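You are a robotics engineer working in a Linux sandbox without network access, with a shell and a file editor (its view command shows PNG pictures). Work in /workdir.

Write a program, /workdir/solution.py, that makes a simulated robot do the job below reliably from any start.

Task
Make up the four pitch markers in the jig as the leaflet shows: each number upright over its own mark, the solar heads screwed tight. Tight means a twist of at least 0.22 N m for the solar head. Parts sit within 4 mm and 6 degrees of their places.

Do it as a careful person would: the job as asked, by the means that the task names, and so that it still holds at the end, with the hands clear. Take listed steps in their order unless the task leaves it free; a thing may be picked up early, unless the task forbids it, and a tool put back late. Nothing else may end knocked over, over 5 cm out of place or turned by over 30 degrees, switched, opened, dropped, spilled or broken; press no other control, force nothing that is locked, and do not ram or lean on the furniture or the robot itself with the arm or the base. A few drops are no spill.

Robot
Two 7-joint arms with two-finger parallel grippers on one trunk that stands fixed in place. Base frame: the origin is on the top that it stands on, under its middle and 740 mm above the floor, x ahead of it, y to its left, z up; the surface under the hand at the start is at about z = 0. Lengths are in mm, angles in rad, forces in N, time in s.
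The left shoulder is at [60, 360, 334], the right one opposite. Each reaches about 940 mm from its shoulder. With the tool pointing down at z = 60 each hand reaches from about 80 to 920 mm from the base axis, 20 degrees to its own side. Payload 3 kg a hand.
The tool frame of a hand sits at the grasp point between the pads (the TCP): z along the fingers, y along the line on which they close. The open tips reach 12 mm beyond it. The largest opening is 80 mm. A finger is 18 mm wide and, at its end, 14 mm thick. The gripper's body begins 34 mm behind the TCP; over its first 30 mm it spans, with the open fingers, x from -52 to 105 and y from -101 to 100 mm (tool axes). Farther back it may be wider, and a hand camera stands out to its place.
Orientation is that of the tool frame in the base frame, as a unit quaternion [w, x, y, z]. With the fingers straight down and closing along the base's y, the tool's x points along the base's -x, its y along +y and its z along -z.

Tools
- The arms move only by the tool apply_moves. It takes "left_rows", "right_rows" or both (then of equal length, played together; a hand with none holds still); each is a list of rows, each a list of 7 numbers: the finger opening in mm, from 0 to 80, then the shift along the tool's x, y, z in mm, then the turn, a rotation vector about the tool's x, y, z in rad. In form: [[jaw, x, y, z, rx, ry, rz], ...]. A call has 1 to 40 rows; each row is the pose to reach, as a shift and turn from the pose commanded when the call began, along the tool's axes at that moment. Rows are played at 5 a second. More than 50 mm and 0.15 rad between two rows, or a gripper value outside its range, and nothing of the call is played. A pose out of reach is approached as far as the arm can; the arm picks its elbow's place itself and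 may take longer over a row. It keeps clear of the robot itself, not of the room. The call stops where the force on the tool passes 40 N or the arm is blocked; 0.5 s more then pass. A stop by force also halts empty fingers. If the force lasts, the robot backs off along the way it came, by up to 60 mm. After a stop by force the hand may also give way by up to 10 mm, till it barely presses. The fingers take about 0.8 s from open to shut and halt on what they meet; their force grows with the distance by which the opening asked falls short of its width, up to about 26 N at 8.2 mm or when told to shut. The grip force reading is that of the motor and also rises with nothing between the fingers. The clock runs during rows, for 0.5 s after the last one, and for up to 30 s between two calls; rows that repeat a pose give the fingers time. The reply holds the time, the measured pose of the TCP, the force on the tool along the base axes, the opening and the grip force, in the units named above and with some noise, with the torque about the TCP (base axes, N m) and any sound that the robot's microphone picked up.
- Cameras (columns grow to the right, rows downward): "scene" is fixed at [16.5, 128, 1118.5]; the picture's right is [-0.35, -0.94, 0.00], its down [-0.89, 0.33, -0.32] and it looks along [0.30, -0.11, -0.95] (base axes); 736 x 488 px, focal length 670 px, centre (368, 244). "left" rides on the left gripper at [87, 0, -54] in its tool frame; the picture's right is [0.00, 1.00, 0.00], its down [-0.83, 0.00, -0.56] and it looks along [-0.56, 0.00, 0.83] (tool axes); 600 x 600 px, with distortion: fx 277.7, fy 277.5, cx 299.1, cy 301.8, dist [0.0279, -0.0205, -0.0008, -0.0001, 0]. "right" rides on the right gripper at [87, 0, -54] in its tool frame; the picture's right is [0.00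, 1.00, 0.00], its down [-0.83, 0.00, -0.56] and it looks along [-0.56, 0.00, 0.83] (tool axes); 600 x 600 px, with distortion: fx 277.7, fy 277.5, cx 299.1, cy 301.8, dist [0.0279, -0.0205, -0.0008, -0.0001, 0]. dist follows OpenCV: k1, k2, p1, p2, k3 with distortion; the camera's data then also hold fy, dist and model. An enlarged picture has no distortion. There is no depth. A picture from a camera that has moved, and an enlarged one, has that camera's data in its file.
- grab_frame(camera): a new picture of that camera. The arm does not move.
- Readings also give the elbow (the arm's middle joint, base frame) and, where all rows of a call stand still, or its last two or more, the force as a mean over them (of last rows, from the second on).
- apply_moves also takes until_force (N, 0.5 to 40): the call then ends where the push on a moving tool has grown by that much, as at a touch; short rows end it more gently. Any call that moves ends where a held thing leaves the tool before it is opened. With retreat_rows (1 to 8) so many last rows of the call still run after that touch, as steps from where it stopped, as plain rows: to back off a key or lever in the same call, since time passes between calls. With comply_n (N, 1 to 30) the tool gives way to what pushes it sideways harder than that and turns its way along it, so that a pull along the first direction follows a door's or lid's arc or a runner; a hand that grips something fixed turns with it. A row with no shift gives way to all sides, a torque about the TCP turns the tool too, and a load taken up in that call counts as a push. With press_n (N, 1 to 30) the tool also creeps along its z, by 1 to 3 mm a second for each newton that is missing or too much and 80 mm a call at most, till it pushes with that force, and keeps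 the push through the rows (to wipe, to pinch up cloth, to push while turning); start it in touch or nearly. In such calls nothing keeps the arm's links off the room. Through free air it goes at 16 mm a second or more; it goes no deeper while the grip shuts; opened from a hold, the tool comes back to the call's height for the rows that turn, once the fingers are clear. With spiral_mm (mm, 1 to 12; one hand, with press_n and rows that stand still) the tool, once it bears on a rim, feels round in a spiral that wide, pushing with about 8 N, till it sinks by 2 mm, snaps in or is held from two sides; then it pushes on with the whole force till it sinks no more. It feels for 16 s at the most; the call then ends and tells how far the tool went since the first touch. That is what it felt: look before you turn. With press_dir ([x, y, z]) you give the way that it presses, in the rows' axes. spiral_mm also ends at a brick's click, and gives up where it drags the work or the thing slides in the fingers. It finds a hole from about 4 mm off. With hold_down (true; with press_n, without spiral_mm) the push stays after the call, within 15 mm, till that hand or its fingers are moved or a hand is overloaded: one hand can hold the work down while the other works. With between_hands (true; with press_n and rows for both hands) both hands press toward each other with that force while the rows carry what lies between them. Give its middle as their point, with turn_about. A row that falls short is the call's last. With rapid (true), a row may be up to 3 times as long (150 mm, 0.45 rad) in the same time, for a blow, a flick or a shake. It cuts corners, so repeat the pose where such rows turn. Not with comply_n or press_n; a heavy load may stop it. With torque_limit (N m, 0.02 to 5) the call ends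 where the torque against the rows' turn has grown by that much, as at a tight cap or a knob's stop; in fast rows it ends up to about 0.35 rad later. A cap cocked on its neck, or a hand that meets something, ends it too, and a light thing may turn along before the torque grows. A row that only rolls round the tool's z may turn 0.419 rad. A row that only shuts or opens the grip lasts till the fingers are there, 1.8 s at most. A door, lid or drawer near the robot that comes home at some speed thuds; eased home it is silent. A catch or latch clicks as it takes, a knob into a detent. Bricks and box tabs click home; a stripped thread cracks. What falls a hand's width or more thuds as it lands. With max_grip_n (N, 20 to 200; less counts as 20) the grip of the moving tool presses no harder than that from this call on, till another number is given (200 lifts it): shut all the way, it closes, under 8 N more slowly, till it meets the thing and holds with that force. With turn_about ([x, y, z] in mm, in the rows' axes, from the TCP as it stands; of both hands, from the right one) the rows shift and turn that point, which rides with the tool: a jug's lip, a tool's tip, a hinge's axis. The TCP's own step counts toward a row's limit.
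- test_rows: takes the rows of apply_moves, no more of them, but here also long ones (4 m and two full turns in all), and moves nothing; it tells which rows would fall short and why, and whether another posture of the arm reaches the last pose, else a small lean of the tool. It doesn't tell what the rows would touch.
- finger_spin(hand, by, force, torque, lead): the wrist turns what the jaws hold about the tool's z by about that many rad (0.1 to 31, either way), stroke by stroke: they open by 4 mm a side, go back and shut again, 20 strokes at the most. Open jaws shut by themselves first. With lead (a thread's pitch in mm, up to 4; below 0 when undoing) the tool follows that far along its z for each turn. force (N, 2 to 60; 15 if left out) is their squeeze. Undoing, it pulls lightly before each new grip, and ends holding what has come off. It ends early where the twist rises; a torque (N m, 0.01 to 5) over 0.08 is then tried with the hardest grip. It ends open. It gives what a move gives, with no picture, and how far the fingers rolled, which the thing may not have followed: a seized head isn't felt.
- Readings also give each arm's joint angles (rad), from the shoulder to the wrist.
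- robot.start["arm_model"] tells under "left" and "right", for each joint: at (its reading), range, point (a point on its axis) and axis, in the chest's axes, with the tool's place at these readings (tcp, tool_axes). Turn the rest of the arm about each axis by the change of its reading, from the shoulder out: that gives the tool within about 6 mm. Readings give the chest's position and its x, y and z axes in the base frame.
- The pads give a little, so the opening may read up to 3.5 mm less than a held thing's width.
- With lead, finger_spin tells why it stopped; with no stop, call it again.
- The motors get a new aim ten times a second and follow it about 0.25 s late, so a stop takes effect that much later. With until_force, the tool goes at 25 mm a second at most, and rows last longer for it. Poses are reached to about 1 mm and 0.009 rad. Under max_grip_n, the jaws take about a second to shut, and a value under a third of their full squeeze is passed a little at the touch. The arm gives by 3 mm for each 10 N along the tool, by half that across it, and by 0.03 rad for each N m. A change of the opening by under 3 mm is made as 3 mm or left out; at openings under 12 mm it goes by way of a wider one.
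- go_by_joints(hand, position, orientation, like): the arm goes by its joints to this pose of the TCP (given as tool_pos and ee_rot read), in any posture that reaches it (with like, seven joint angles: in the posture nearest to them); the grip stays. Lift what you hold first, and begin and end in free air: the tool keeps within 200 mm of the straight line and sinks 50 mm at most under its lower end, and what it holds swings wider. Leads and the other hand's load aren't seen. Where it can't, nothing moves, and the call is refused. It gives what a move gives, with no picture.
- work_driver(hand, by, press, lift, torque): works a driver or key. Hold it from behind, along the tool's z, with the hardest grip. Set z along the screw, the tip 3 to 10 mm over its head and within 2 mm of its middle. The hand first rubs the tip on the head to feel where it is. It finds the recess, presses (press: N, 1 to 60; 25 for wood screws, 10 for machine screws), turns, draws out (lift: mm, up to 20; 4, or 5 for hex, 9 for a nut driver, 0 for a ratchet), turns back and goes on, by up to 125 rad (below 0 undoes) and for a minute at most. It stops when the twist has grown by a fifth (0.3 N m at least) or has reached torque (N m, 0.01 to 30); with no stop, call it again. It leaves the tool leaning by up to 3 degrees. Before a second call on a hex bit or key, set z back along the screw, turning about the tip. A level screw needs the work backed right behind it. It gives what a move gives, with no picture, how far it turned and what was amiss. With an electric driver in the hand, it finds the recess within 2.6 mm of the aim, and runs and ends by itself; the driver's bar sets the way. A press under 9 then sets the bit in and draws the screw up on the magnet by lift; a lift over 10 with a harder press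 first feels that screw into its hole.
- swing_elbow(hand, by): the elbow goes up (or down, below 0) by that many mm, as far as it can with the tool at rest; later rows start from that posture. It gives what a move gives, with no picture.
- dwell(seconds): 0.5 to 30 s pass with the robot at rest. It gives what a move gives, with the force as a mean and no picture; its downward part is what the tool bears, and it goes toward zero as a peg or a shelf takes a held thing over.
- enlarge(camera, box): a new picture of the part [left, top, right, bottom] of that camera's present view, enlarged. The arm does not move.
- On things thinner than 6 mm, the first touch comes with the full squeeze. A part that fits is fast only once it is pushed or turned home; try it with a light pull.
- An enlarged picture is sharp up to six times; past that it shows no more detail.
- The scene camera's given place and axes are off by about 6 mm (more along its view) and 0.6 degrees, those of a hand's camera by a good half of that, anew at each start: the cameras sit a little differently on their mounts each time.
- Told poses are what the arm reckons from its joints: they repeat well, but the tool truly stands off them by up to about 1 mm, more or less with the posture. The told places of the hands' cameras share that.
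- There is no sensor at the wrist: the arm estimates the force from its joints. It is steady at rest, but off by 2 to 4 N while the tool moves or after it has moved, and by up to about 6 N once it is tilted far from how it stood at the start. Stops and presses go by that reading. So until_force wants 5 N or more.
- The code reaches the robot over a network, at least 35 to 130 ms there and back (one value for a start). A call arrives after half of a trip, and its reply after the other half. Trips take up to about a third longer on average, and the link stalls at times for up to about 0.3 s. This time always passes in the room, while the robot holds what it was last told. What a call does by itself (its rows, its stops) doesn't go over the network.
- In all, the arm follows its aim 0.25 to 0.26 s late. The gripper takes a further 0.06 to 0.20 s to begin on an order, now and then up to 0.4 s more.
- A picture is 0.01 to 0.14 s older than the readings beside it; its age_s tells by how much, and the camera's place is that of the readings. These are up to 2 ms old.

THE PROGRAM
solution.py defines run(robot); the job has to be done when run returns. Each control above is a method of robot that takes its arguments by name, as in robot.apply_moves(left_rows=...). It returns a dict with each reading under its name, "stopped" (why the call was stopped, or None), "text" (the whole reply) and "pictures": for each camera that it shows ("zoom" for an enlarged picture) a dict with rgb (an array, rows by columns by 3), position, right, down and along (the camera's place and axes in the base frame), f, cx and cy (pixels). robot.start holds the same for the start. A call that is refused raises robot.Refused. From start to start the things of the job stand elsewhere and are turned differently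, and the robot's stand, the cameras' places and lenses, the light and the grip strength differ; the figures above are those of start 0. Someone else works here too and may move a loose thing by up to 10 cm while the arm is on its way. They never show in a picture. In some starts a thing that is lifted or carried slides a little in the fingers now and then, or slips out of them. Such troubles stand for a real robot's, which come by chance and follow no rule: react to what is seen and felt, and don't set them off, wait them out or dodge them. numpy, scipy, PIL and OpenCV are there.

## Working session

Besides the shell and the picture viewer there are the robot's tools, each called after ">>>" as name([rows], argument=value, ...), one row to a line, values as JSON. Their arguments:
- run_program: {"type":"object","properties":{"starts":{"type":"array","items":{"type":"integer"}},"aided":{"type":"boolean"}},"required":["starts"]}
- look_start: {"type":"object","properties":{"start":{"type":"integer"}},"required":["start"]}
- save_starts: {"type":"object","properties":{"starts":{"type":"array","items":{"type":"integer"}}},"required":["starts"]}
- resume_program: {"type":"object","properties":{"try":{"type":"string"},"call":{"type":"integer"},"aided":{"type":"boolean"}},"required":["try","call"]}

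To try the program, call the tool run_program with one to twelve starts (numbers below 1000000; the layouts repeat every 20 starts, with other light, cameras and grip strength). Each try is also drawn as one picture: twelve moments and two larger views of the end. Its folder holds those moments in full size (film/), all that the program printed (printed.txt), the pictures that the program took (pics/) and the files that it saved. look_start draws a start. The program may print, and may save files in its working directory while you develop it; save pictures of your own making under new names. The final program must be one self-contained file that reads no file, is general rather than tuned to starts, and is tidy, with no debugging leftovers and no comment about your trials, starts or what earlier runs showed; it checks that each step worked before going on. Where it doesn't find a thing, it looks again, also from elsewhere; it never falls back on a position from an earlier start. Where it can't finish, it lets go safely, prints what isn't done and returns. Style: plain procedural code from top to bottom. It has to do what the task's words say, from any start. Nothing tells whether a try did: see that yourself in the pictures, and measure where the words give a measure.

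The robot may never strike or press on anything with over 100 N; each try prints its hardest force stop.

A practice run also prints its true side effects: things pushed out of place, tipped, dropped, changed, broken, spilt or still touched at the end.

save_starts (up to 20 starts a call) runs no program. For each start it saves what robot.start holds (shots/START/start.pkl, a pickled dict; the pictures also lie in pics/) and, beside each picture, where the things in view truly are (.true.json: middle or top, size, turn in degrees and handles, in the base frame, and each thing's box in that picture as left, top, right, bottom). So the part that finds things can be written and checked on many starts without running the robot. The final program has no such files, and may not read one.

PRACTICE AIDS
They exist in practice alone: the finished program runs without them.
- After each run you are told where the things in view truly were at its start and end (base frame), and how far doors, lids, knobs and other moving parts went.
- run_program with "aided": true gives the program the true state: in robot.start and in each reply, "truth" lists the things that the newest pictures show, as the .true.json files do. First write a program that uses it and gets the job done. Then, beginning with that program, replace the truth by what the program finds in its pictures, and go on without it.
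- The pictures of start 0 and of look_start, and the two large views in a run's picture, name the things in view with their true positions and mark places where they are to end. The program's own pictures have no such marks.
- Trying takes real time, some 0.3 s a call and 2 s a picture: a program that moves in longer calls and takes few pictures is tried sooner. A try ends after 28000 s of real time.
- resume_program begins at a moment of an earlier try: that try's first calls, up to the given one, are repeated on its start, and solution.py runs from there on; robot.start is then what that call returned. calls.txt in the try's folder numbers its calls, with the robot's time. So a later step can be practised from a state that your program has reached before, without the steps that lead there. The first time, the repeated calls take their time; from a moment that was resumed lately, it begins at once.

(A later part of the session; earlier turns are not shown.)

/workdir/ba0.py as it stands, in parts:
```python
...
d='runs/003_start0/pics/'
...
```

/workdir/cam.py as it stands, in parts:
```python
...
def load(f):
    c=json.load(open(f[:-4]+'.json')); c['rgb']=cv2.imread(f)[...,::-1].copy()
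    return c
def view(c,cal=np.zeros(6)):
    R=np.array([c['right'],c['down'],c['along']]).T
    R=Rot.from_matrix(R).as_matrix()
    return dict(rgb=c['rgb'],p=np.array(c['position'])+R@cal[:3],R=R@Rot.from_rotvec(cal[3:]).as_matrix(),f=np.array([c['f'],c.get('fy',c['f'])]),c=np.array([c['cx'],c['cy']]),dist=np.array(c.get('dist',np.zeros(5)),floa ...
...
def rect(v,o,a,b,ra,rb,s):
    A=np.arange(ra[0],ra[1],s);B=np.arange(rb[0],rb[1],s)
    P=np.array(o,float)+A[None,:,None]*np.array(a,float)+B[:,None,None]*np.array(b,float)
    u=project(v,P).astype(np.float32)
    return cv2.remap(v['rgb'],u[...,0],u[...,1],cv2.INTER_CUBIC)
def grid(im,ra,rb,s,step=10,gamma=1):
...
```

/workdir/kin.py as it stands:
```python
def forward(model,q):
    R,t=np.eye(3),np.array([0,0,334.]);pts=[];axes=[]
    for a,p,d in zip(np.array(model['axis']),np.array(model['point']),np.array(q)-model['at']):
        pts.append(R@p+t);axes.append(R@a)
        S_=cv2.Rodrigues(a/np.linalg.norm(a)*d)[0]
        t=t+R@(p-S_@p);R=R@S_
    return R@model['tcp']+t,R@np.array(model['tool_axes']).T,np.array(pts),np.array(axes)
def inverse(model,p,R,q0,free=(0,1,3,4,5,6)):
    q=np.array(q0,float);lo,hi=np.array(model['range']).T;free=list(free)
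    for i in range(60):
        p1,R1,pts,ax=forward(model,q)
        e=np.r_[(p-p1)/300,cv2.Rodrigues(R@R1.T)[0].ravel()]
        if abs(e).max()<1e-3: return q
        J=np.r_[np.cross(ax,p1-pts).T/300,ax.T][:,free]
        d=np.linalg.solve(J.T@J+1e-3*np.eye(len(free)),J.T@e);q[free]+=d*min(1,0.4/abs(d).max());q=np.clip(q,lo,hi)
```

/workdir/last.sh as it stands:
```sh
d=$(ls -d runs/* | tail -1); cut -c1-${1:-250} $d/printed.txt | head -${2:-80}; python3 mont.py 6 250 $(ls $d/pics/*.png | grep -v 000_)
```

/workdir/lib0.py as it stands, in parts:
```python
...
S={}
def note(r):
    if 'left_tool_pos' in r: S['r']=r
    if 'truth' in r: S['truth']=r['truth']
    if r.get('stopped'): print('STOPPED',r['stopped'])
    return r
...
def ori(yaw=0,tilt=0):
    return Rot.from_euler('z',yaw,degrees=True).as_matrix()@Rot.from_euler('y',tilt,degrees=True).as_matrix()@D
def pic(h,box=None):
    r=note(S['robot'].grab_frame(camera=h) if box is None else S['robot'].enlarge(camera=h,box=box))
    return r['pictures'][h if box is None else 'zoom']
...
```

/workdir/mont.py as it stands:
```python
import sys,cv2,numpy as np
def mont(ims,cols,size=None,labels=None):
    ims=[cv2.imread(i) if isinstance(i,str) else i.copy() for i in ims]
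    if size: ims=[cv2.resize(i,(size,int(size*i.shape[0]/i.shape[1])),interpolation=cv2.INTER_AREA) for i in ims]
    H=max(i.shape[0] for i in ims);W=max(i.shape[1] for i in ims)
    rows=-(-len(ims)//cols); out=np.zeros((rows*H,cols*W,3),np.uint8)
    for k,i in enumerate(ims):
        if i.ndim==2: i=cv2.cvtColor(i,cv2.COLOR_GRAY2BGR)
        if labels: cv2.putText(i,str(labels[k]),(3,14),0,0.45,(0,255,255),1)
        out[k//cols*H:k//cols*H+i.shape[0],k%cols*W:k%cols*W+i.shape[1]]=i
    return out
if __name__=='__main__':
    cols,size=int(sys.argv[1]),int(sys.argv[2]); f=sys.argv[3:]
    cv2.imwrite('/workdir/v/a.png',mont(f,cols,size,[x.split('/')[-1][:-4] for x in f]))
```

>>> resume_program(try="005_start0", call=79, aided=true)

```text
start 0: the program ran to its end; ended at 209 s after 48 calls; force stops 0; side effects: wm head1 is still touched; picture: runs/006_start0/film.png
truly, at the start (base frame, mm): marker stake middle [377.0, 381.0, 28.0], turned -53.0 degrees; green number sleeve middle [532.0, 0.0, 25.0], turned 60.0 degrees; marker lens middle [323.0, -391.0, 14.0], turned -91.0 degrees; marker stake middle [407.0, 341.0, 28.0], turned -53.0 degrees; blue number sleeve middle [293.0, -103.0, 25.0], turned -79.0 degrees; marker lens middle [468.0, -73.0, 14.0], turned 126.0 degrees; marker stake middle [437.0, 301.0, 28.0], turned -53.0 degrees; red number sleeve middle [322.0, -519.0, 25.0], turned 80.0 degrees; marker lens middle [229.0, -315.0, 14.0], turned -81.0 degrees; marker stake middle [468.0, 261.0, 28.0], turned -53.0 degrees; yellow number sleeve middle [155.0, 221.0, 25.0], turned -131.0 degrees; marker lens middle [573.0, -239.0, 14.0], turned 72.0 degrees; solar head middle [276.0, -199.0, 9.0], turned 90.0 degrees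; solar head middle [452.0, -211.0, 9.0], turned -128.0 degrees; solar head middle [428.0, -326.0, 9.0], turned 99.0 degrees; solar head middle [514.0, -392.0, 9.0], turned 24.0 degrees
truly, at the end (base frame, mm): marker stake middle [377.0, 381.0, 28.0], turned -53.0 degrees; green number sleeve middle [532.0, 0.0, 25.0], turned 60.0 degrees; marker lens middle [323.0, -391.0, 14.0], turned -91.0 degrees; marker stake middle [407.0, 341.0, 28.0], turned -53.0 degrees; blue number sleeve middle [374.0, 24.0, 80.0], turned -86.0 degrees; marker lens middle [374.0, 25.0, 119.0], turned -60.0 degrees; marker stake middle [374.0, 25.0, 73.0], turned 81.0 degrees; red number sleeve middle [322.0, -519.0, 25.0], turned 80.0 degrees; marker lens middle [229.0, -315.0, 14.0], turned -81.0 degrees; marker stake middle [468.0, 261.0, 28.0], turned -53.0 degrees; yellow number sleeve middle [155.0, 221.0, 25.0], turned -131.0 degrees; marker lens middle [573.0, -239.0, 14.0], turned 72.0 degrees; solar head middle [374.0, 25.0, 142.0], turned -159.0 degrees; solar head middle [428.0, -326.0, 9.0], turned 99.0 degrees; solar head middle [514.0, -392.0, 9.0], turned 24.0 degrees; stake cradle middle [422.0, 320.0, 14.0], turned -53.0 degrees
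.0 11.0 -54.0 -80.0 87.0 -0.17 -0.9 53.4 25.8  []
t -69.5 -9.0 -54.0 -81.0 86.0 -0.09 -0.9 53.4 26.2  []
t -49.4 -29.0 -55.0 -81.0 86.0 -0.13 -0.3 53.4 25.6  []
t -30.3 -49.0 -55.0 -81.0 86.0 -0.14 -0.8 53.4 25.9  []
t -10.8 -69.0 -55.0 -81.0 86.0 -0.11 0.1 53.4 26.1  []
t 8.8 -89.0 -55.0 -81.0 86.0 -0.04 -0.9 53.4 25.5  []
t 28.6 -109.0 -55.0 -81.0 86.0 0.04 -0.4 53.4 26.1  []
s 31.9 -112.0 -55.0 -81.0 86.0 -0.02 -0.3 53.4 26.0  []
s 35.0 -116.0 -55.0 -81.0 86.0 -0.07 -0.8 53.4 25.7  []
s 38.3 -119.0 -55.0 -81.0 85.0 -0.05 -1.4 53.3 26.0  []
s 41.8 -123.0 -55.0 -81.0 85.0 -0.02 -0.5 53.4 26.0  []
s 45.2 -126.0 -56.0 -82.0 85.0 0.07 0.1 53.4 25.4  []
s 48.2 -129.0 -56.0 -82.0 85.0 0.15 0.0 53.4 26.0  []
s 51.2 -133.0 -57.0 -83.0 84.0 0.22 -0.1 53.3 25.9  []
s 54.5 -136.0 -58.0 -84.0 83.0 0.24 0.6 53.4 26.1  []
s 57.3 -139.0 -58.0 -84.0 83.0 0.27 0.5 53.3 26.1  []
s 60.3 -143.0 -59.0 -85.0 82.0 0.52 0.2 53.4 26.1  []
s 63.7 -146.0 -59.0 -85.0 82.0 0.57 0.1 53.3 25.8  []
s 66.7 -149.0 -59.0 -86.0 82.0 0.73 0.3 53.4 26.2  []
s 70.5 -151.0 -60.0 -86.0 81.0 0.71 0.9 53.6 25.9  []
s 73.7 -151.0 -60.0 -86.0 81.0 0.71 -0.6 53.4 26.1  []
s 77.4 -151.0 -60.0 -86.0 82.0 0.62 -0.9 53.2 25.5  []
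s 81.0 -151.0 -59.0 -85.0 82.0 0.55 -0.7 52.8 24.7  []
s 83.7 -153.0 -60.0 -86.0 81.0 0.69 -0.4 52.6 24.7  []
s 86.9 -154.0 -60.0 -86.0 81.0 0.73 -0.9 53.0 24.6  []
s 90.1 -155.0 -60.0 -86.0 81.0 0.72 -0.7 53.0 25.3  []
s 93.5 -155.0 -60.0 -86.0 81.0 0.85 0.4 53.2 25.9  []
s 97.2 -155.0 -59.0 -85.0 82.0 0.58 0.0 53.2 25.6  []
s 100.9 -155.0 -59.0 -85.0 82.0 0.52 0.3 53.0 24.8  []
s 103.8 -155.0 -59.0 -85.0 82.0 0.49 0.2 52.9 25.1  []
s 106.8 -155.0 -60.0 -86.0 81.0 0.76 0.0 52.8 24.5  []
s 110.0 -157.0 -60.0 -86.0 81.0 0.99 -0.3 53.0 24.7  []
s 113.1 -158.0 -60.0 -86.0 81.0 1.06 0.7 53.2 25.9  []
s 117.2 -158.0 -60.0 -86.0 81.0 0.82 0.1 53.6 25.8  []
s 117.5 -158.0 -60.0 -86.0 81.0 0.67 -1.3 53.6 26.0  []
s 117.4 -158.0 -60.0 -85.0 82.0 0.6 -0.1 53.6 25.8  []
s 117.6 -157.0 -59.0 -85.0 82.0 0.45 -1.0 53.0 25.0  []
s 116.8 -158.0 -60.0 -86.0 81.0 0.66 -0.8 53.0 24.8  []
s 116.8 -159.0 -60.0 -86.0 81.0 0.85 0.1 52.8 24.3  []
s 116.9 -160.0 -60.0 -86.0 81.0 0.81 -0.1 53.0 24.7  []
s 117.3 -159.0 -60.0 -86.0 81.0 0.69 2.8 53.2 25.7  []
s 117.5 -159.0 -60.0 -86.0 81.0 0.67 -0.8 53.3 26.2  []
s 117.5 -159.0 -60.0 -86.0 81.0 0.64 2.3 53.0 25.3  []
{'name': 'solar head', 'centre': [374.0, 25.0, 142.0], 'size': [54.0, 54.0, 18.0], 'yaw': -159.0, 'tilt': 0, 'foot_top_z': [133.0, 151.0]}
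```

```bash
cd /workdir; ls runs; head -8 $(ls -d runs/* | tail -1)/printed.txt
```

```text
002_start0
003_start0
004_start0
005_start0
006_start0
back -97.4 11.0 -54.0 -80.0 87.0 -0.14 -0.4 68.1 0.0  []
free -94.1 11.0 -54.0 -80.0 87.0 -0.1 -0.5 68.1 0.0  []
free -91.5 11.0 -54.0 -80.0 87.0 -0.15 -0.5 68.1 0.0  []
free -88.8 11.0 -54.0 -80.0 87.0 -0.14 -1.0 68.1 0.1  []
grip -89.0 11.0 -54.0 -80.0 87.0 -0.17 -0.9 53.4 25.8  []
t -69.5 -9.0 -54.0 -81.0 86.0 -0.09 -0.9 53.4 26.2  []
t -49.4 -29.0 -55.0 -81.0 86.0 -0.13 -0.3 53.4 25.6  []
t -30.3 -49.0 -55.0 -81.0 86.0 -0.14 -0.8 53.4 25.9  []
```

```bash
cd /workdir
python3 - <<'E'
from cam import *
def back(i,u,z):
    v=view(load(f'shots/{i}/pics/000_scene.png'));d=v['R']@np.r_[(np.array(u)-v['c'])/v['f'],1];return (v['p']+d*(z-v['p'][2])/d[2]).round()
print('wall16',back(16,[604,390],-740),back(16,[612,487],-740),'jig16',back(16,[402,193],50))
print('wall8',back(8,[646,440],-740),'jig',back(8,[344,209],50))
print('wall3',back(3,[1390-736,815-488],-740),back(3,[1470-736,900-488],-740))
def tri(obs):
    A=np.zeros((3,3));b=np.zeros(3)
    for i,u in obs:
        v=view(load(f'shots/{i}/pics/000_scene.png'));d=v['R']@np.r_[(np.array(u)-v['c'])/v['f'],1];d/=np.linalg.norm(d);M=np.eye(3)-np.outer(d,d);A+=M;b+=M@v['p']
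    return np.linalg.solve(A,b).round()
print('clamp front',tri([(8,[398,363]),(10,[459,311]),(3,[1197-736,777-488]),(0,[429,401])]))
print('pole foot',tri([(8,[403,402]),(10,[482,339]),(3,[1213-736,805-488]),(0,[448,445])]))
for i,u in ((10,[735,376]),(17,[0,35]),(3,[1400-736,775-488]),(4,[697,0])):
    v=view(load(f'shots/{i}/pics/000_scene.png'));d=v['R']@np.r_[(np.array(u)-v['c'])/v['f'],1];print((v['p']-d*v['p'][1]/d[1]).round())
E
cat lib0.py kin.py > solution.py; cat >> solution.py <<'E'
def gbj(h,p,R,q7=-0.8):
    m=S['robot'].start['arm_model'][h]
    q=inverse(m,np.array(p,float),R,[0,0,0,2.2,0,1,q7])
    x,y,z,w=Rot.from_matrix(R).as_quat()
    try: r=note(S['robot'].go_by_joints(hand=h,position=[float(v) for v in p],orientation=[w,x,y,z],like=q.tolist()))
    except S['robot'].Refused as e: print('refused',e);return
def run(robot):
    S['robot']=robot; note(robot.start); out=[]
    gbj('left',[560,320,400],ori(0,34)); gbj('right',[600,-320,400],ori(0,34))
    for h in ('left','right'): out.append((h,pic(h),S['truth']))
    gbj('left',[330,600,400],ori(40,0))
    gbj('right',[400,0,330],ori(0,10)); out.append(('right',pic('right'),S['truth']))
    gbj('right',[400,-330,230],ori(0,10)); out.append(('right',pic('right'),S['truth']))
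    pickle.dump(out,open('survey.pkl','wb'))
E
```

```text
wall16 [-111. -849. -740.] [-450. -863. -740.] jig16 [377. -16.  50.]
wall8 [ -98. -767. -740.] jig [357.  75.  50.]
wall3 [-244. -708. -740.] [-603. -744. -740.]
clamp front [75. -1. 94.]
pole foot [ 7. -5. 64.]
[-123.   -0.  650.]
[-75.   0. 462.]
[-152.    0.  795.]
[-80.   0. 445.]
```

>>> run_program(starts=[1,2,3,5,7,8,10,11,13,14,15,17], aided=true)

```text
start 1: the program ran to its end; ended at 11 s after 9 calls; force stops 0; side effects: none; picture: runs/007_start1/film.png
truly, at the start (base frame, mm): marker stake middle [441.0, 352.0, 28.0], turned -70.0 degrees; green number sleeve middle [448.0, 64.0, 25.0], turned 34.0 degrees; marker lens middle [528.0, -182.0, 14.0], turned -25.0 degrees; marker stake middle [458.0, 305.0, 28.0], turned -70.0 degrees; blue number sleeve middle [291.0, 54.0, 25.0], turned 152.0 degrees; marker lens middle [428.0, -446.0, 14.0], turned 132.0 degrees; marker stake middle [475.0, 258.0, 28.0], turned -70.0 degrees; red number sleeve middle [434.0, -275.0, 25.0], turned -93.0 degrees; marker lens middle [542.0, -68.0, 14.0], turned -95.0 degrees; marker stake middle [493.0, 211.0, 28.0], turned -70.0 degrees; yellow number sleeve middle [277.0, 234.0, 25.0], turned 124.0 degrees; marker lens middle [363.0, -350.0, 14.0], turned -55.0 degrees; solar head middle [267.0, -261.0, 9.0], turned 39.0 degrees; solar head middle [443.0, -71.0, 9.0], turned -57.0 degrees; solar head middle [514.0, -254.0, 9.0], turned -88.0 degrees; solar head middle [554.0, -343.0, 9.0], turned -45.0 degrees
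truly, at the end (base frame, mm): marker stake middle [441.0, 352.0, 28.0], turned -70.0 degrees; green number sleeve middle [448.0, 64.0, 25.0], turned 34.0 degrees; marker lens middle [528.0, -182.0, 14.0], turned -25.0 degrees; marker stake middle [458.0, 305.0, 28.0], turned -70.0 degrees; blue number sleeve middle [291.0, 54.0, 25.0], turned 152.0 degrees; marker lens middle [428.0, -446.0, 14.0], turned 132.0 degrees; marker stake middle [475.0, 258.0, 28.0], turned -70.0 degrees; red number sleeve middle [434.0, -275.0, 25.0], turned -93.0 degrees; marker lens middle [542.0, -68.0, 14.0], turned -95.0 degrees; marker stake middle [493.0, 211.0, 28.0], turned -70.0 degrees; yellow number sleeve middle [277.0, 234.0, 25.0], turned 124.0 degrees; marker lens middle [363.0, -350.0, 14.0], turned -55.0 degrees; solar head middle [267.0, -261.0, 9.0], turned 39.0 degrees; solar head middle [443.0, -71.0, 9.0], turned -57.0 degrees; solar head middle [514.0, -254.0, 9.0], turned -88.0 degrees; solar head middle [554.0, -343.0, 9.0], turned -45.0 degrees

start 2: the program ran to its end; ended at 12 s after 9 calls; force stops 0; side effects: none; picture: runs/007_start2/film.png
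truly, at the start (base frame, mm): marker stake middle [402.0, 499.0, 28.0], turned -90.0 degrees; green number sleeve middle [182.0, 238.0, 25.0], turned 128.0 degrees; marker lens middle [484.0, -160.0, 14.0], turned -27.0 degrees; marker stake middle [402.0, 449.0, 28.0], turned -90.0 degrees; blue number sleeve middle [267.0, 21.0, 25.0], turned -172.0 degrees; marker lens middle [655.0, -241.0, 14.0], turned -44.0 degrees; marker stake middle [401.0, 399.0, 28.0], turned -90.0 degrees; red number sleeve middle [164.0, 18.0, 25.0], turned -90.0 degrees; marker lens middle [550.0, -71.0, 14.0], turned 86.0 degrees; marker stake middle [401.0, 349.0, 28.0], turned -90.0 degrees; yellow number sleeve middle [268.0, -199.0, 25.0], turned -62.0 degrees; marker lens middle [425.0, 108.0, 14.0], turned -21.0 degrees; solar head middle [231.0, -371.0, 9.0], turned -83.0 degrees; solar head middle [530.0, 67.0, 9.0], turned 69.0 degrees; solar head middle [394.0, -161.0, 9.0], turned -128.0 degrees; solar head middle [495.0, -332.0, 9.0], turned -136.0 degrees
truly, at the end (base frame, mm): marker stake middle [402.0, 499.0, 28.0], turned -90.0 degrees; green number sleeve middle [182.0, 238.0, 25.0], turned 128.0 degrees; marker lens middle [484.0, -160.0, 14.0], turned -27.0 degrees; marker stake middle [402.0, 449.0, 28.0], turned -90.0 degrees; blue number sleeve middle [267.0, 21.0, 25.0], turned -172.0 degrees; marker lens middle [655.0, -241.0, 14.0], turned -44.0 degrees; marker stake middle [401.0, 399.0, 28.0], turned -90.0 degrees; red number sleeve middle [164.0, 18.0, 25.0], turned -90.0 degrees; marker lens middle [550.0, -71.0, 14.0], turned 86.0 degrees; marker stake middle [401.0, 349.0, 28.0], turned -90.0 degrees; yellow number sleeve middle [268.0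, -199.0, 25.0], turned -62.0 degrees; marker lens middle [425.0, 108.0, 14.0], turned -21.0 degrees; solar head middle [231.0, -371.0, 9.0], turned -83.0 degrees; solar head middle [530.0, 67.0, 9.0], turned 69.0 degrees; solar head middle [394.0, -161.0, 9.0], turned -128.0 degrees; solar head middle [495.0, -332.0, 9.0], turned -136.0 degrees

start 3: the program ran to its end; ended at 12 s after 9 calls; force stops 0; side effects: none; picture: runs/007_start3/film.png
truly, at the start (base frame, mm): marker stake middle [386.0, 619.0, 28.0], turned -80.0 degrees; green number sleeve middle [469.0, 153.0, 25.0], turned -78.0 degrees; marker lens middle [271.0, -21.0, 14.0], turned 132.0 degrees; marker stake middle [395.0, 570.0, 28.0], turned -80.0 degrees; blue number sleeve middle [502.0, 225.0, 25.0], turned -81.0 degrees; marker lens middle [272.0, 135.0, 14.0], turned 36.0 degrees; marker stake middle [403.0, 521.0, 28.0], turned -80.0 degrees; red number sleeve middle [497.0, -60.0, 25.0], turned -160.0 degrees; marker lens middle [187.0, 13.0, 14.0], turned 81.0 degrees; marker stake middle [412.0, 471.0, 28.0], turned -80.0 degrees; yellow number sleeve middle [153.0, 548.0, 25.0], turned 121.0 degrees; marker lens middle [303.0, -91.0, 14.0], turned 177.0 degrees; solar head middle [187.0, -252.0, 9.0], turned 69.0 degrees; solar head middle [465.0, 58.0, 9.0], turned -158.0 degrees; solar head middle [349.0, -238.0, 9.0], turned -135.0 degrees; solar head middle [575.0, -283.0, 9.0], turned -118.0 degrees
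truly, at the end (base frame, mm): marker stake middle [386.0, 619.0, 28.0], turned -80.0 degrees; green number sleeve middle [469.0, 153.0, 25.0], turned -78.0 degrees; marker lens middle [271.0, -21.0, 14.0], turned 132.0 degrees; marker stake middle [395.0, 570.0, 28.0], turned -80.0 degrees; blue number sleeve middle [502.0, 225.0, 25.0], turned -81.0 degrees; marker lens middle [272.0, 135.0, 14.0], turned 36.0 degrees; marker stake middle [403.0, 521.0, 28.0], turned -80.0 degrees; red number sleeve middle [497.0, -60.0, 25.0], turned -160.0 degrees; marker lens middle [187.0, 13.0, 14.0], turned 81.0 degrees; marker stake middle [412.0, 471.0, 28.0], turned -80.0 degrees; yellow number sleeve middle [153.0, 548.0, 25.0], turned 121.0 degrees; marker lens middle [303.0, -91.0, 14.0], turned 177.0 degrees; solar head middle [187.0, -252.0, 9.0], turned 69.0 degrees; solar head middle [465.0, 58.0, 9.0], turned -158.0 degrees; solar head middle [349.0, -238.0, 9.0], turned -135.0 degrees; solar head middle [575.0, -283.0, 9.0], turned -118.0 degrees

start 5: the program ran to its end; ended at 11 s after 9 calls; force stops 0; side effects: none; picture: runs/007_start5/film.png
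truly, at the start (base frame, mm): marker stake middle [444.0, 426.0, 28.0], turned -85.0 degrees; green number sleeve middle [514.0, -249.0, 25.0], turned -180.0 degrees; marker lens middle [132.0, -118.0, 14.0], turned 96.0 degrees; marker stake middle [448.0, 376.0, 28.0], turned -85.0 degrees; blue number sleeve middle [192.0, 138.0, 25.0], turned -66.0 degrees; marker lens middle [451.0, -247.0, 14.0], turned 109.0 degrees; marker stake middle [453.0, 326.0, 28.0], turned -85.0 degrees; red number sleeve middle [475.0, -10.0, 25.0], turned 95.0 degrees; marker lens middle [368.0, -298.0, 14.0], turned -11.0 degrees; marker stake middle [458.0, 276.0, 28.0], turned -85.0 degrees; yellow number sleeve middle [125.0, -187.0, 25.0], turned 67.0 degrees; marker lens middle [305.0, -157.0, 14.0], turned -98.0 degrees; solar head middle [255.0, -305.0, 9.0], turned -140.0 degrees; solar head middle [531.0, -125.0, 9.0], turned -145.0 degrees; solar head middle [225.0, -420.0, 9.0], turned 121.0 degrees; solar head middle [515.0, -366.0, 9.0], turned -30.0 degrees
truly, at the end (base frame, mm): marker stake middle [444.0, 426.0, 28.0], turned -85.0 degrees; green number sleeve middle [514.0, -249.0, 25.0], turned -180.0 degrees; marker lens middle [132.0, -118.0, 14.0], turned 96.0 degrees; marker stake middle [448.0, 376.0, 28.0], turned -85.0 degrees; blue number sleeve middle [192.0, 138.0, 25.0], turned -66.0 degrees; marker lens middle [451.0, -247.0, 14.0], turned 109.0 degrees; marker stake middle [453.0, 326.0, 28.0], turned -85.0 degrees; red number sleeve middle [475.0, -10.0, 25.0], turned 95.0 degrees; marker lens middle [368.0, -298.0, 14.0], turned -11.0 degrees; marker stake middle [458.0, 276.0, 28.0], turned -85.0 degrees; yellow number sleeve middle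 [125.0, -187.0, 25.0], turned 67.0 degrees; marker lens middle [305.0, -157.0, 14.0], turned -98.0 degrees; solar head middle [255.0, -305.0, 9.0], turned -140.0 degrees; solar head middle [531.0, -125.0, 9.0], turned -145.0 degrees; solar head middle [225.0, -420.0, 9.0], turned 121.0 degrees; solar head middle [515.0, -366.0, 9.0], turned -30.0 degrees

start 7: the program ran to its end; ended at 10 s after 9 calls; force stops 0; side effects: none; picture: runs/007_start7/film.png
truly, at the start (base frame, mm): marker stake middle [404.0, 290.0, 28.0], turned -102.0 degrees; green number sleeve middle [71.0, 170.0, 25.0], turned 42.0 degrees; marker lens middle [166.0, -250.0, 14.0], turned -160.0 degrees; marker stake middle [394.0, 241.0, 28.0], turned -102.0 degrees; blue number sleeve middle [175.0, 172.0, 25.0], turned 175.0 degrees; marker lens middle [249.0, -371.0, 14.0], turned -64.0 degrees; marker stake middle [384.0, 192.0, 28.0], turned -102.0 degrees; red number sleeve middle [101.0, 53.0, 25.0], turned -111.0 degrees; marker lens middle [412.0, -65.0, 14.0], turned 158.0 degrees; marker stake middle [374.0, 143.0, 28.0], turned -102.0 degrees; yellow number sleeve middle [424.0, 9.0, 25.0], turned -62.0 degrees; marker lens middle [365.0, -532.0, 14.0], turned -177.0 degrees; solar head middle [36.0, -209.0, 9.0], turned 65.0 degrees; solar head middle [330.0, -362.0, 9.0], turned -174.0 degrees; solar head middle [437.0, -306.0, 9.0], turned -4.0 degrees; solar head middle [416.0, -146.0, 9.0], turned -155.0 degrees
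truly, at the end (base frame, mm): marker stake middle [404.0, 290.0, 28.0], turned -102.0 degrees; green number sleeve middle [71.0, 170.0, 25.0], turned 42.0 degrees; marker lens middle [166.0, -250.0, 14.0], turned -160.0 degrees; marker stake middle [394.0, 241.0, 28.0], turned -102.0 degrees; blue number sleeve middle [175.0, 172.0, 25.0], turned 175.0 degrees; marker lens middle [249.0, -371.0, 14.0], turned -64.0 degrees; marker stake middle [384.0, 192.0, 28.0], turned -102.0 degrees; red number sleeve middle [101.0, 53.0, 25.0], turned -111.0 degrees; marker lens middle [412.0, -65.0, 14.0], turned 158.0 degrees; marker stake middle [374.0, 143.0, 28.0], turned -102.0 degrees; yellow number sleeve middle [424.0, 9.0, 25.0], turned -62.0 degrees; marker lens middle [365.0, -532.0, 14.0], turned -177.0 degrees; solar head middle [36.0, -209.0, 9.0], turned 65.0 degrees; solar head middle [330.0, -362.0, 9.0], turned -174.0 degrees; solar head middle [437.0, -306.0, 9.0], turned -4.0 degrees; solar head middle [416.0, -146.0, 9.0], turned -155.0 degrees
STOPPED stopped (left hand): the arm was blocked (hand on something outside); the commanded pose is now the measured one
STOPPED stopped (left hand): the arm was blocked (hand on something outside); the commanded pose is now the measured one

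start 8: the program ran to its end; ended at 11 s after 9 calls; force stops 0; side effects: none; picture: runs/007_start8/film.png
truly, at the start (base frame, mm): marker stake middle [298.0, 336.0, 28.0], turned -129.0 degrees; green number sleeve middle [203.0, -196.0, 25.0], turned -158.0 degrees; marker lens middle [283.0, -116.0, 14.0], turned -38.0 degrees; marker stake middle [266.0, 298.0, 28.0], turned -129.0 degrees; blue number sleeve middle [503.0, 156.0, 25.0], turned -146.0 degrees; marker lens middle [449.0, 79.0, 14.0], turned -64.0 degrees; marker stake middle [235.0, 259.0, 28.0], turned -129.0 degrees; red number sleeve middle [464.0, -220.0, 25.0], turned 167.0 degrees; marker lens middle [141.0, -75.0, 14.0], turned -178.0 degrees; marker stake middle [203.0, 220.0, 28.0], turned -129.0 degrees; yellow number sleeve middle [183.0, 60.0, 25.0], turned -108.0 degrees; marker lens middle [404.0, -308.0, 14.0], turned -28.0 degrees; solar head middle [264.0, -338.0, 9.0], turned -39.0 degrees; solar head middle [550.0, -294.0, 9.0], turned -95.0 degrees; solar head middle [488.0, -13.0, 9.0], turned -79.0 degrees; solar head middle [443.0, -107.0, 9.0], turned 84.0 degrees
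truly, at the end (base frame, mm): marker stake middle [298.0, 336.0, 28.0], turned -129.0 degrees; green number sleeve middle [203.0, -196.0, 25.0], turned -158.0 degrees; marker lens middle [283.0, -116.0, 14.0], turned -38.0 degrees; marker stake middle [266.0, 298.0, 28.0], turned -129.0 degrees; blue number sleeve middle [503.0, 156.0, 25.0], turned -146.0 degrees; marker lens middle [449.0, 79.0, 14.0], turned -64.0 degrees; marker stake middle [235.0, 259.0, 28.0], turned -129.0 degrees; red number sleeve middle [464.0, -220.0, 25.0], turned 167.0 degrees; marker lens middle [141.0, -75.0, 14.0], turned -178.0 degrees; marker stake middle [203.0, 220.0, 28.0], turned -129.0 degrees; yellow number sleeve middle [183.0, 60.0, 25.0], turned -108.0 degrees; marker lens middle [404.0, -308.0, 14.0], turned -28.0 degrees; solar head middle [264.0, -338.0, 9.0], turned -39.0 degrees; solar head middle [550.0, -294.0, 9.0], turned -95.0 degrees; solar head middle [488.0, -13.0, 9.0], turned -79.0 degrees; solar head middle [443.0, -107.0, 9.0], turned 84.0 degrees

start 10: the program ran to its end; ended at 11 s after 9 calls; force stops 0; side effects: none; picture: runs/007_start10/film.png
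truly, at the start (base frame, mm): marker stake middle [309.0, 349.0, 28.0], turned -125.0 degrees; green number sleeve middle [233.0, 115.0, 25.0], turned 130.0 degrees; marker lens middle [144.0, -162.0, 14.0], turned 163.0 degrees; marker stake middle [281.0, 308.0, 28.0], turned -125.0 degrees; blue number sleeve middle [264.0, -42.0, 25.0], turned 10.0 degrees; marker lens middle [313.0, -334.0, 14.0], turned -66.0 degrees; marker stake middle [252.0, 267.0, 28.0], turned -125.0 degrees; red number sleeve middle [496.0, 101.0, 25.0], turned -90.0 degrees; marker lens middle [608.0, -201.0, 14.0], turned 113.0 degrees; marker stake middle [224.0, 225.0, 28.0], turned -125.0 degrees; yellow number sleeve middle [479.0, 305.0, 25.0], turned 51.0 degrees; marker lens middle [340.0, -120.0, 14.0], turned 7.0 degrees; solar head middle [385.0, -195.0, 9.0], turned -82.0 degrees; solar head middle [487.0, -32.0, 9.0], turned 103.0 degrees; solar head middle [412.0, -333.0, 9.0], turned 89.0 degrees; solar head middle [522.0, -352.0, 9.0], turned -156.0 degrees
truly, at the end (base frame, mm): marker stake middle [309.0, 349.0, 28.0], turned -125.0 degrees; green number sleeve middle [233.0, 115.0, 25.0], turned 130.0 degrees; marker lens middle [144.0, -162.0, 14.0], turned 163.0 degrees; marker stake middle [281.0, 308.0, 28.0], turned -125.0 degrees; blue number sleeve middle [264.0, -42.0, 25.0], turned 10.0 degrees; marker lens middle [313.0, -334.0, 14.0], turned -66.0 degrees; marker stake middle [252.0, 267.0, 28.0], turned -125.0 degrees; red number sleeve middle [496.0, 101.0, 25.0], turned -90.0 degrees; marker lens middle [608.0, -201.0, 14.0], turned 113.0 degrees; marker stake middle [224.0, 225.0, 28.0], turned -125.0 degrees; yellow number sleeve middle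 [479.0, 305.0, 25.0], turned 51.0 degrees; marker lens middle [340.0, -120.0, 14.0], turned 7.0 degrees; solar head middle [385.0, -195.0, 9.0], turned -82.0 degrees; solar head middle [487.0, -32.0, 9.0], turned 103.0 degrees; solar head middle [412.0, -333.0, 9.0], turned 89.0 degrees; solar head middle [522.0, -352.0, 9.0], turned -156.0 degrees

start 11: the program ran to its end; ended at 11 s after 9 calls; force stops 0; side effects: none; picture: runs/007_start11/film.png
truly, at the start (base frame, mm): marker stake middle [331.0, 525.0, 28.0], turned -101.0 degrees; green number sleeve middle [98.0, -72.0, 25.0], turned 175.0 degrees; marker lens middle [426.0, -263.0, 14.0], turned 150.0 degrees; marker stake middle [322.0, 476.0, 28.0], turned -101.0 degrees; blue number sleeve middle [279.0, 238.0, 25.0], turned -165.0 degrees; marker lens middle [536.0, -359.0, 14.0], turned 43.0 degrees; marker stake middle [312.0, 427.0, 28.0], turned -101.0 degrees; red number sleeve middle [487.0, 109.0, 25.0], turned -17.0 degrees; marker lens middle [439.0, 24.0, 14.0], turned 14.0 degrees; marker stake middle [303.0, 378.0, 28.0], turned -101.0 degrees; yellow number sleeve middle [210.0, 140.0, 25.0], turned 47.0 degrees; marker lens middle [510.0, 15.0, 14.0], turned -153.0 degrees; solar head middle [233.0, -342.0, 9.0], turned -131.0 degrees; solar head middle [301.0, -117.0, 9.0], turned -113.0 degrees; solar head middle [248.0, 55.0, 9.0], turned 80.0 degrees; solar head middle [507.0, -113.0, 9.0], turned 174.0 degrees
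truly, at the end (base frame, mm): marker stake middle [331.0, 525.0, 28.0], turned -101.0 degrees; green number sleeve middle [98.0, -72.0, 25.0], turned 175.0 degrees; marker lens middle [426.0, -263.0, 14.0], turned 150.0 degrees; marker stake middle [322.0, 476.0, 28.0], turned -101.0 degrees; blue number sleeve middle [279.0, 238.0, 25.0], turned -165.0 degrees; marker lens middle [536.0, -359.0, 14.0], turned 43.0 degrees; marker stake middle [312.0, 427.0, 28.0], turned -101.0 degrees; red number sleeve middle [487.0, 109.0, 25.0], turned -17.0 degrees; marker lens middle [439.0, 24.0, 14.0], turned 14.0 degrees; marker stake middle [303.0, 378.0, 28.0], turned -101.0 degrees; yellow number sleeve middle [210.0, 140.0, 25.0], turned 47.0 degrees; marker lens middle [510.0, 15.0, 14.0], turned -153.0 degrees; solar head middle [233.0, -342.0, 9.0], turned -131.0 degrees; solar head middle [301.0, -117.0, 9.0], turned -113.0 degrees; solar head middle [248.0, 55.0, 9.0], turned 80.0 degrees; solar head middle [507.0, -113.0, 9.0], turned 174.0 degrees

start 13: the program ran to its end; ended at 12 s after 9 calls; force stops 0; side effects: none; picture: runs/007_start13/film.png
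truly, at the start (base frame, mm): marker stake middle [317.0, 457.0, 28.0], turned -56.0 degrees; green number sleeve middle [450.0, -35.0, 25.0], turned 172.0 degrees; marker lens middle [186.0, -233.0, 14.0], turned -6.0 degrees; marker stake middle [345.0, 416.0, 28.0], turned -56.0 degrees; blue number sleeve middle [105.0, -187.0, 25.0], turned 124.0 degrees; marker lens middle [554.0, -330.0, 14.0], turned -60.0 degrees; marker stake middle [373.0, 375.0, 28.0], turned -56.0 degrees; red number sleeve middle [189.0, -80.0, 25.0], turned 150.0 degrees; marker lens middle [520.0, -135.0, 14.0], turned -88.0 degrees; marker stake middle [402.0, 333.0, 28.0], turned -56.0 degrees; yellow number sleeve middle [412.0, -123.0, 25.0], turned -156.0 degrees; marker lens middle [581.0, -223.0, 14.0], turned -8.0 degrees; solar head middle [425.0, -223.0, 9.0], turned 40.0 degrees; solar head middle [228.0, -398.0, 9.0], turned -25.0 degrees; solar head middle [325.0, -381.0, 9.0], turned -15.0 degrees; solar head middle [466.0, -430.0, 9.0], turned -164.0 degrees
truly, at the end (base frame, mm): marker stake middle [317.0, 457.0, 28.0], turned -56.0 degrees; green number sleeve middle [450.0, -35.0, 25.0], turned 172.0 degrees; marker lens middle [186.0, -233.0, 14.0], turned -6.0 degrees; marker stake middle [345.0, 416.0, 28.0], turned -56.0 degrees; blue number sleeve middle [105.0, -187.0, 25.0], turned 124.0 degrees; marker lens middle [554.0, -330.0, 14.0], turned -60.0 degrees; marker stake middle [373.0, 375.0, 28.0], turned -56.0 degrees; red number sleeve middle [189.0, -80.0, 25.0], turned 150.0 degrees; marker lens middle [520.0, -135.0, 14.0], turned -88.0 degrees; marker stake middle [402.0, 333.0, 28.0], turned -56.0 degrees; yellow number sleeve middle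 [412.0, -123.0, 25.0], turned -156.0 degrees; marker lens middle [581.0, -223.0, 14.0], turned -8.0 degrees; solar head middle [425.0, -223.0, 9.0], turned 40.0 degrees; solar head middle [228.0, -398.0, 9.0], turned -25.0 degrees; solar head middle [325.0, -381.0, 9.0], turned -15.0 degrees; solar head middle [466.0, -430.0, 9.0], turned -164.0 degrees

start 14: the program ran to its end; ended at 12 s after 9 calls; force stops 0; side effects: none; picture: runs/007_start14/film.png
truly, at the start (base frame, mm): marker stake middle [317.0, 214.0, 28.0], turned -121.0 degrees; green number sleeve middle [247.0, -117.0, 25.0], turned -21.0 degrees; marker lens middle [563.0, -427.0, 14.0], turned 103.0 degrees; marker stake middle [291.0, 171.0, 28.0], turned -121.0 degrees; blue number sleeve middle [472.0, -132.0, 25.0], turned 35.0 degrees; marker lens middle [539.0, -259.0, 14.0], turned 167.0 degrees; marker stake middle [266.0, 128.0, 28.0], turned -121.0 degrees; red number sleeve middle [463.0, -251.0, 25.0], turned 12.0 degrees; marker lens middle [262.0, -523.0, 14.0], turned -47.0 degrees; marker stake middle [240.0, 85.0, 28.0], turned -121.0 degrees; yellow number sleeve middle [262.0, -371.0, 25.0], turned -19.0 degrees; marker lens middle [106.0, -518.0, 14.0], turned 86.0 degrees; solar head middle [446.0, -430.0, 9.0], turned -141.0 degrees; solar head middle [339.0, -614.0, 9.0], turned 106.0 degrees; solar head middle [469.0, -540.0, 9.0], turned 110.0 degrees; solar head middle [730.0, -454.0, 9.0], turned -153.0 degrees
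truly, at the end (base frame, mm): marker stake middle [317.0, 214.0, 28.0], turned -121.0 degrees; green number sleeve middle [247.0, -117.0, 25.0], turned -21.0 degrees; marker lens middle [563.0, -427.0, 14.0], turned 103.0 degrees; marker stake middle [291.0, 171.0, 28.0], turned -121.0 degrees; blue number sleeve middle [472.0, -132.0, 25.0], turned 35.0 degrees; marker lens middle [539.0, -259.0, 14.0], turned 167.0 degrees; marker stake middle [266.0, 128.0, 28.0], turned -121.0 degrees; red number sleeve middle [463.0, -251.0, 25.0], turned 12.0 degrees; marker lens middle [262.0, -523.0, 14.0], turned -47.0 degrees; marker stake middle [240.0, 85.0, 28.0], turned -121.0 degrees; yellow number sleeve middle [262.0, -371.0, 25.0], turned -19.0 degrees; marker lens middle [106.0, -518.0, 14.0], turned 86.0 degrees; solar head middle [446.0, -430.0, 9.0], turned -141.0 degrees; solar head middle [339.0, -614.0, 9.0], turned 106.0 degrees; solar head middle [469.0, -540.0, 9.0], turned 110.0 degrees; solar head middle [730.0, -454.0, 9.0], turned -153.0 degrees

start 15: the program ran to its end; ended at 11 s after 9 calls; force stops 0; side effects: none; picture: runs/007_start15/film.png
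truly, at the start (base frame, mm): marker stake middle [276.0, 313.0, 28.0], turned -95.0 degrees; green number sleeve middle [473.0, 86.0, 25.0], turned -53.0 degrees; marker lens middle [461.0, -368.0, 14.0], turned 128.0 degrees; marker stake middle [272.0, 263.0, 28.0], turned -95.0 degrees; blue number sleeve middle [191.0, -116.0, 25.0], turned 106.0 degrees; marker lens middle [533.0, -167.0, 14.0], turned 30.0 degrees; marker stake middle [268.0, 213.0, 28.0], turned -95.0 degrees; red number sleeve middle [254.0, -192.0, 25.0], turned -78.0 degrees; marker lens middle [450.0, -193.0, 14.0], turned -169.0 degrees; marker stake middle [264.0, 163.0, 28.0], turned -95.0 degrees; yellow number sleeve middle [234.0, -291.0, 25.0], turned -7.0 degrees; marker lens middle [469.0, -10.0, 14.0], turned 20.0 degrees; solar head middle [334.0, -327.0, 9.0], turned -163.0 degrees; solar head middle [321.0, -442.0, 9.0], turned 73.0 degrees; solar head middle [457.0, -512.0, 9.0], turned 83.0 degrees; solar head middle [278.0, -99.0, 9.0], turned 134.0 degrees
truly, at the end (base frame, mm): marker stake middle [276.0, 313.0, 28.0], turned -95.0 degrees; green number sleeve middle [473.0, 86.0, 25.0], turned -53.0 degrees; marker lens middle [461.0, -368.0, 14.0], turned 128.0 degrees; marker stake middle [272.0, 263.0, 28.0], turned -95.0 degrees; blue number sleeve middle [191.0, -116.0, 25.0], turned 106.0 degrees; marker lens middle [533.0, -167.0, 14.0], turned 30.0 degrees; marker stake middle [268.0, 213.0, 28.0], turned -95.0 degrees; red number sleeve middle [254.0, -192.0, 25.0], turned -78.0 degrees; marker lens middle [450.0, -193.0, 14.0], turned -169.0 degrees; marker stake middle [264.0, 163.0, 28.0], turned -95.0 degrees; yellow number sleeve middle [234.0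, -291.0, 25.0], turned -7.0 degrees; marker lens middle [469.0, -10.0, 14.0], turned 20.0 degrees; solar head middle [334.0, -327.0, 9.0], turned -163.0 degrees; solar head middle [321.0, -442.0, 9.0], turned 73.0 degrees; solar head middle [457.0, -512.0, 9.0], turned 83.0 degrees; solar head middle [278.0, -99.0, 9.0], turned 134.0 degrees

start 17: the program ran to its end; ended at 12 s after 9 calls; force stops 0; side effects: none; picture: runs/007_start17/film.png
truly, at the start (base frame, mm): marker stake middle [440.0, 230.0, 28.0], turned -112.0 degrees; green number sleeve middle [298.0, -357.0, 25.0], turned 107.0 degrees; marker lens middle [428.0, -584.0, 14.0], turned 30.0 degrees; marker stake middle [422.0, 183.0, 28.0], turned -112.0 degrees; blue number sleeve middle [481.0, -353.0, 25.0], turned 32.0 degrees; marker lens middle [300.0, -530.0, 14.0], turned -118.0 degrees; marker stake middle [403.0, 137.0, 28.0], turned -112.0 degrees; red number sleeve middle [182.0, -356.0, 25.0], turned -145.0 degrees; marker lens middle [205.0, -487.0, 14.0], turned -2.0 degrees; marker stake middle [385.0, 90.0, 28.0], turned -112.0 degrees; yellow number sleeve middle [243.0, 11.0, 25.0], turned 167.0 degrees; marker lens middle [628.0, -432.0, 14.0], turned -81.0 degrees; solar head middle [176.0, -622.0, 9.0], turned 82.0 degrees; solar head middle [395.0, -507.0, 9.0], turned 22.0 degrees; solar head middle [603.0, -581.0, 9.0], turned -83.0 degrees; solar head middle [523.0, -487.0, 9.0], turned 46.0 degrees
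truly, at the end (base frame, mm): marker stake middle [440.0, 230.0, 28.0], turned -112.0 degrees; green number sleeve middle [298.0, -357.0, 25.0], turned 107.0 degrees; marker lens middle [428.0, -584.0, 14.0], turned 30.0 degrees; marker stake middle [422.0, 183.0, 28.0], turned -112.0 degrees; blue number sleeve middle [481.0, -353.0, 25.0], turned 32.0 degrees; marker lens middle [300.0, -530.0, 14.0], turned -118.0 degrees; marker stake middle [403.0, 137.0, 28.0], turned -112.0 degrees; red number sleeve middle [182.0, -356.0, 25.0], turned -145.0 degrees; marker lens middle [205.0, -487.0, 14.0], turned -2.0 degrees; marker stake middle [385.0, 90.0, 28.0], turned -112.0 degrees; yellow number sleeve middle [243.0, 11.0, 25.0], turned 167.0 degrees; marker lens middle [628.0, -432.0, 14.0], turned -81.0 degrees; solar head middle [176.0, -622.0, 9.0], turned 82.0 degrees; solar head middle [395.0, -507.0, 9.0], turned 22.0 degrees; solar head middle [603.0, -581.0, 9.0], turned -83.0 degrees; solar head middle [523.0, -487.0, 9.0], turned 46.0 degrees
```

```bash
cd /workdir; cat runs/007_start7/calls.txt; python3 -c "
import pickle
for h,c,t in pickle.load(open('runs/007_start7/survey.pkl','rb')): print(h,c['position'],c['along'])
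for i in range(20): print(i,pickle.load(open(f'shots/{i}/start.pkl','rb'))['pictures']['scene']['position'],end=';')
"; python3 mont.py 4 370 runs/007_start7/film/0[0369]* runs/007_start7/pics/*left.png runs/007_start7/film/1*
```

```text
1 2.5 s go_by_joints
2 3.9 s go_by_joints
3 4.0 s grab_frame
4 4.1 s grab_frame
5 6.6 s go_by_joints
6 8.2 s go_by_joints
7 8.3 s grab_frame
8 10.3 s go_by_joints
9 10.4 s grab_frame
left [513.7 319.4 495.2] [ 1.3e-03 -1.0e-04 -1.0e+00]
right [ 468.8 -172.4  443.3] [ 0.4059 -0.0375 -0.9132]
right [323.4   0.4 397.2] [ 0.4116  0.0011 -0.9114]
right [ 323.2 -329.   296.8] [ 0.4124 -0.001  -0.911 ]
0 [  16.5  128.  1118.5];1 [  63.    77.8 1085. ];2 [ -36.7  135.2 1122.4];3 [-151.1  391.  1517.1];4 [  6.5 936.  337.6];5 [  35.7   18.8 1082.1];6 [ -25.1  115.1 1156.3];7 [-129.1   37.7 1187. ];8 [ -51.8   48.1 1088.8];9 [  78.5  -31.8 1141.4];10 [  76.7  247.2 1087.5];11 [  67.   186.5 1179.9];12 [  41.    84.8 1096.7];13 [171.1 948.  504.4];14 [ -30.  -836.5  783.7];15 [  29.5  119.2 1131.5];16 [  15.    48.2 1206.6];17 [  19.  -892.1  892.5];18 [  49.4   47.2 1098.6];19 [ -34.6   74.4 1088. ];
```

View /workdir/v/a.png

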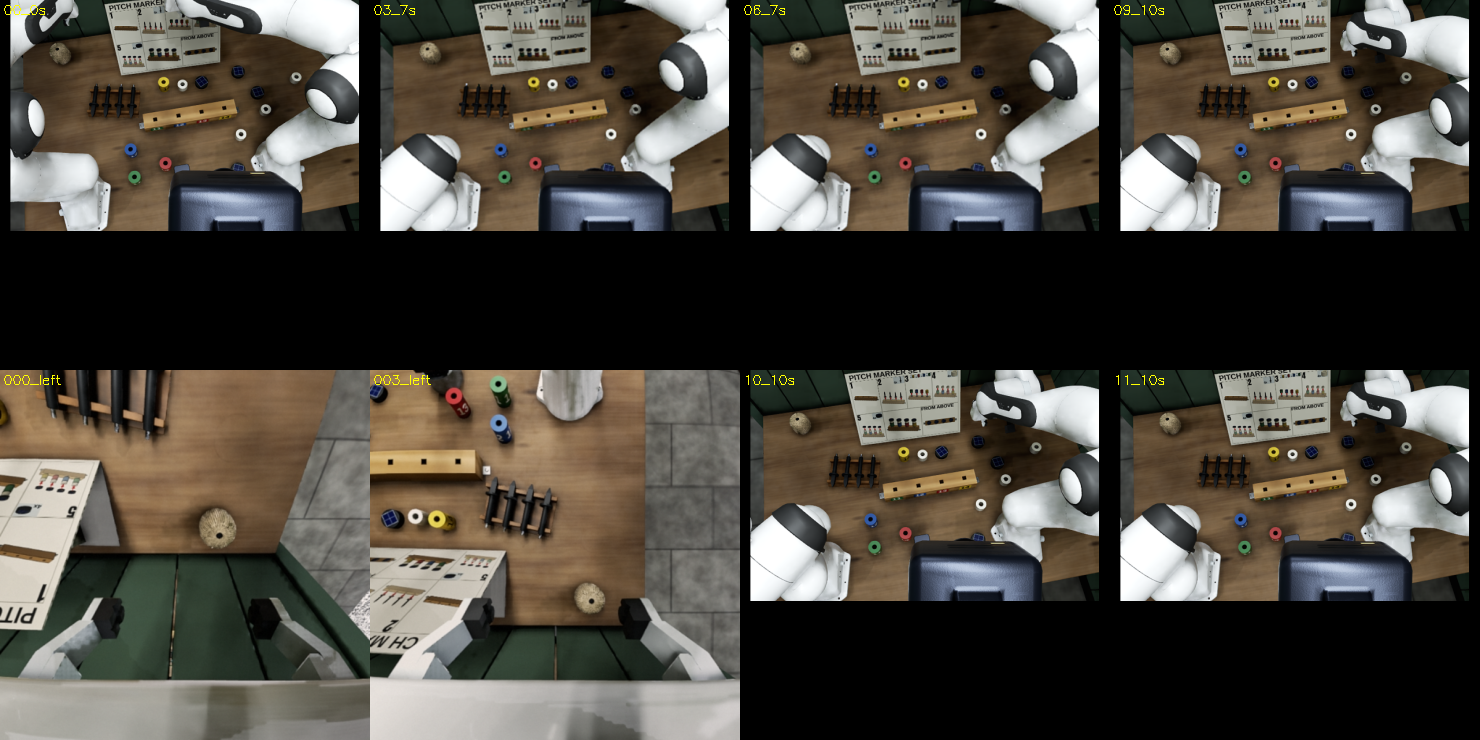

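```bash
cd /workdir
cat > t1.py <<'E'
from cam import *
from mont import mont
import pickle,glob
def top(v,z,s=2):
    return rect(v,[0,0,z],[0,1,0],[1,0,0],(-700,700),(0,800),s)
def find_jig(views):
    resp=0
    for v in views:
        g=top(v,50.5)[...,0].astype(np.float32)
        inner=cv2.blur(g,(5,5));k=np.ones((15,15),np.uint8);k[1:-1,1:-1]=0
        outer=cv2.erode(cv2.blur(g,(3,3)),k)
        resp=np.maximum(resp,cv2.GaussianBlur(cv2.dilate(np.clip(outer-inner,0,120),np.ones((7,7))),(0,0),2))
    best=(0,)
    for a in np.radians(np.arange(-40,40,1.)):
        m=[np.roll(resp,(round(np.sin(a)*d/2),round(-np.cos(a)*d/2)),(0,1)) for d in (-135,-45,45,135)]
        sc=np.min(m,0)+np.mean(m,0);i,j=np.unravel_index(sc.argmax(),sc.shape)
        if sc[i,j]>best[0]: best=(sc[i,j],i*2,j*2-700,a)
    return best
ims=[];L=[]
for n in [1,2,3,5,7,8,10,11,13,14,15,17]:
    D=pickle.load(open(f'runs/007_start{n}/survey.pkl','rb'));V=[view(c) for h,c,t in D]
    sc,x,y,a=find_jig(V[:2]);print(n,round(sc),x,y,round(np.degrees(a)))
    ra=(-400,400);rb=(-50,500)
    ims.append(grid(rect(V[2],[x,y,0],[-np.sin(a),np.cos(a),0],[np.cos(a),np.sin(a),0],ra,rb,2.2),ra,rb,2.2,50));L.append(n)
cv2.imwrite('v/a.png',mont(ims,4,None,L))
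E
python3 t1.py
```

```text
1 237 374 -20 0
2 237 372 82 0
3 237 376 176 0
5 237 368 -28 0
7 89 272 -62 1
8 238 378 84 1
10 238 372 76 0
11 238 372 78 0
13 238 322 30 -1
14 175 376 -220 0
15 237 374 -24 1
17 157 380 -222 0
```

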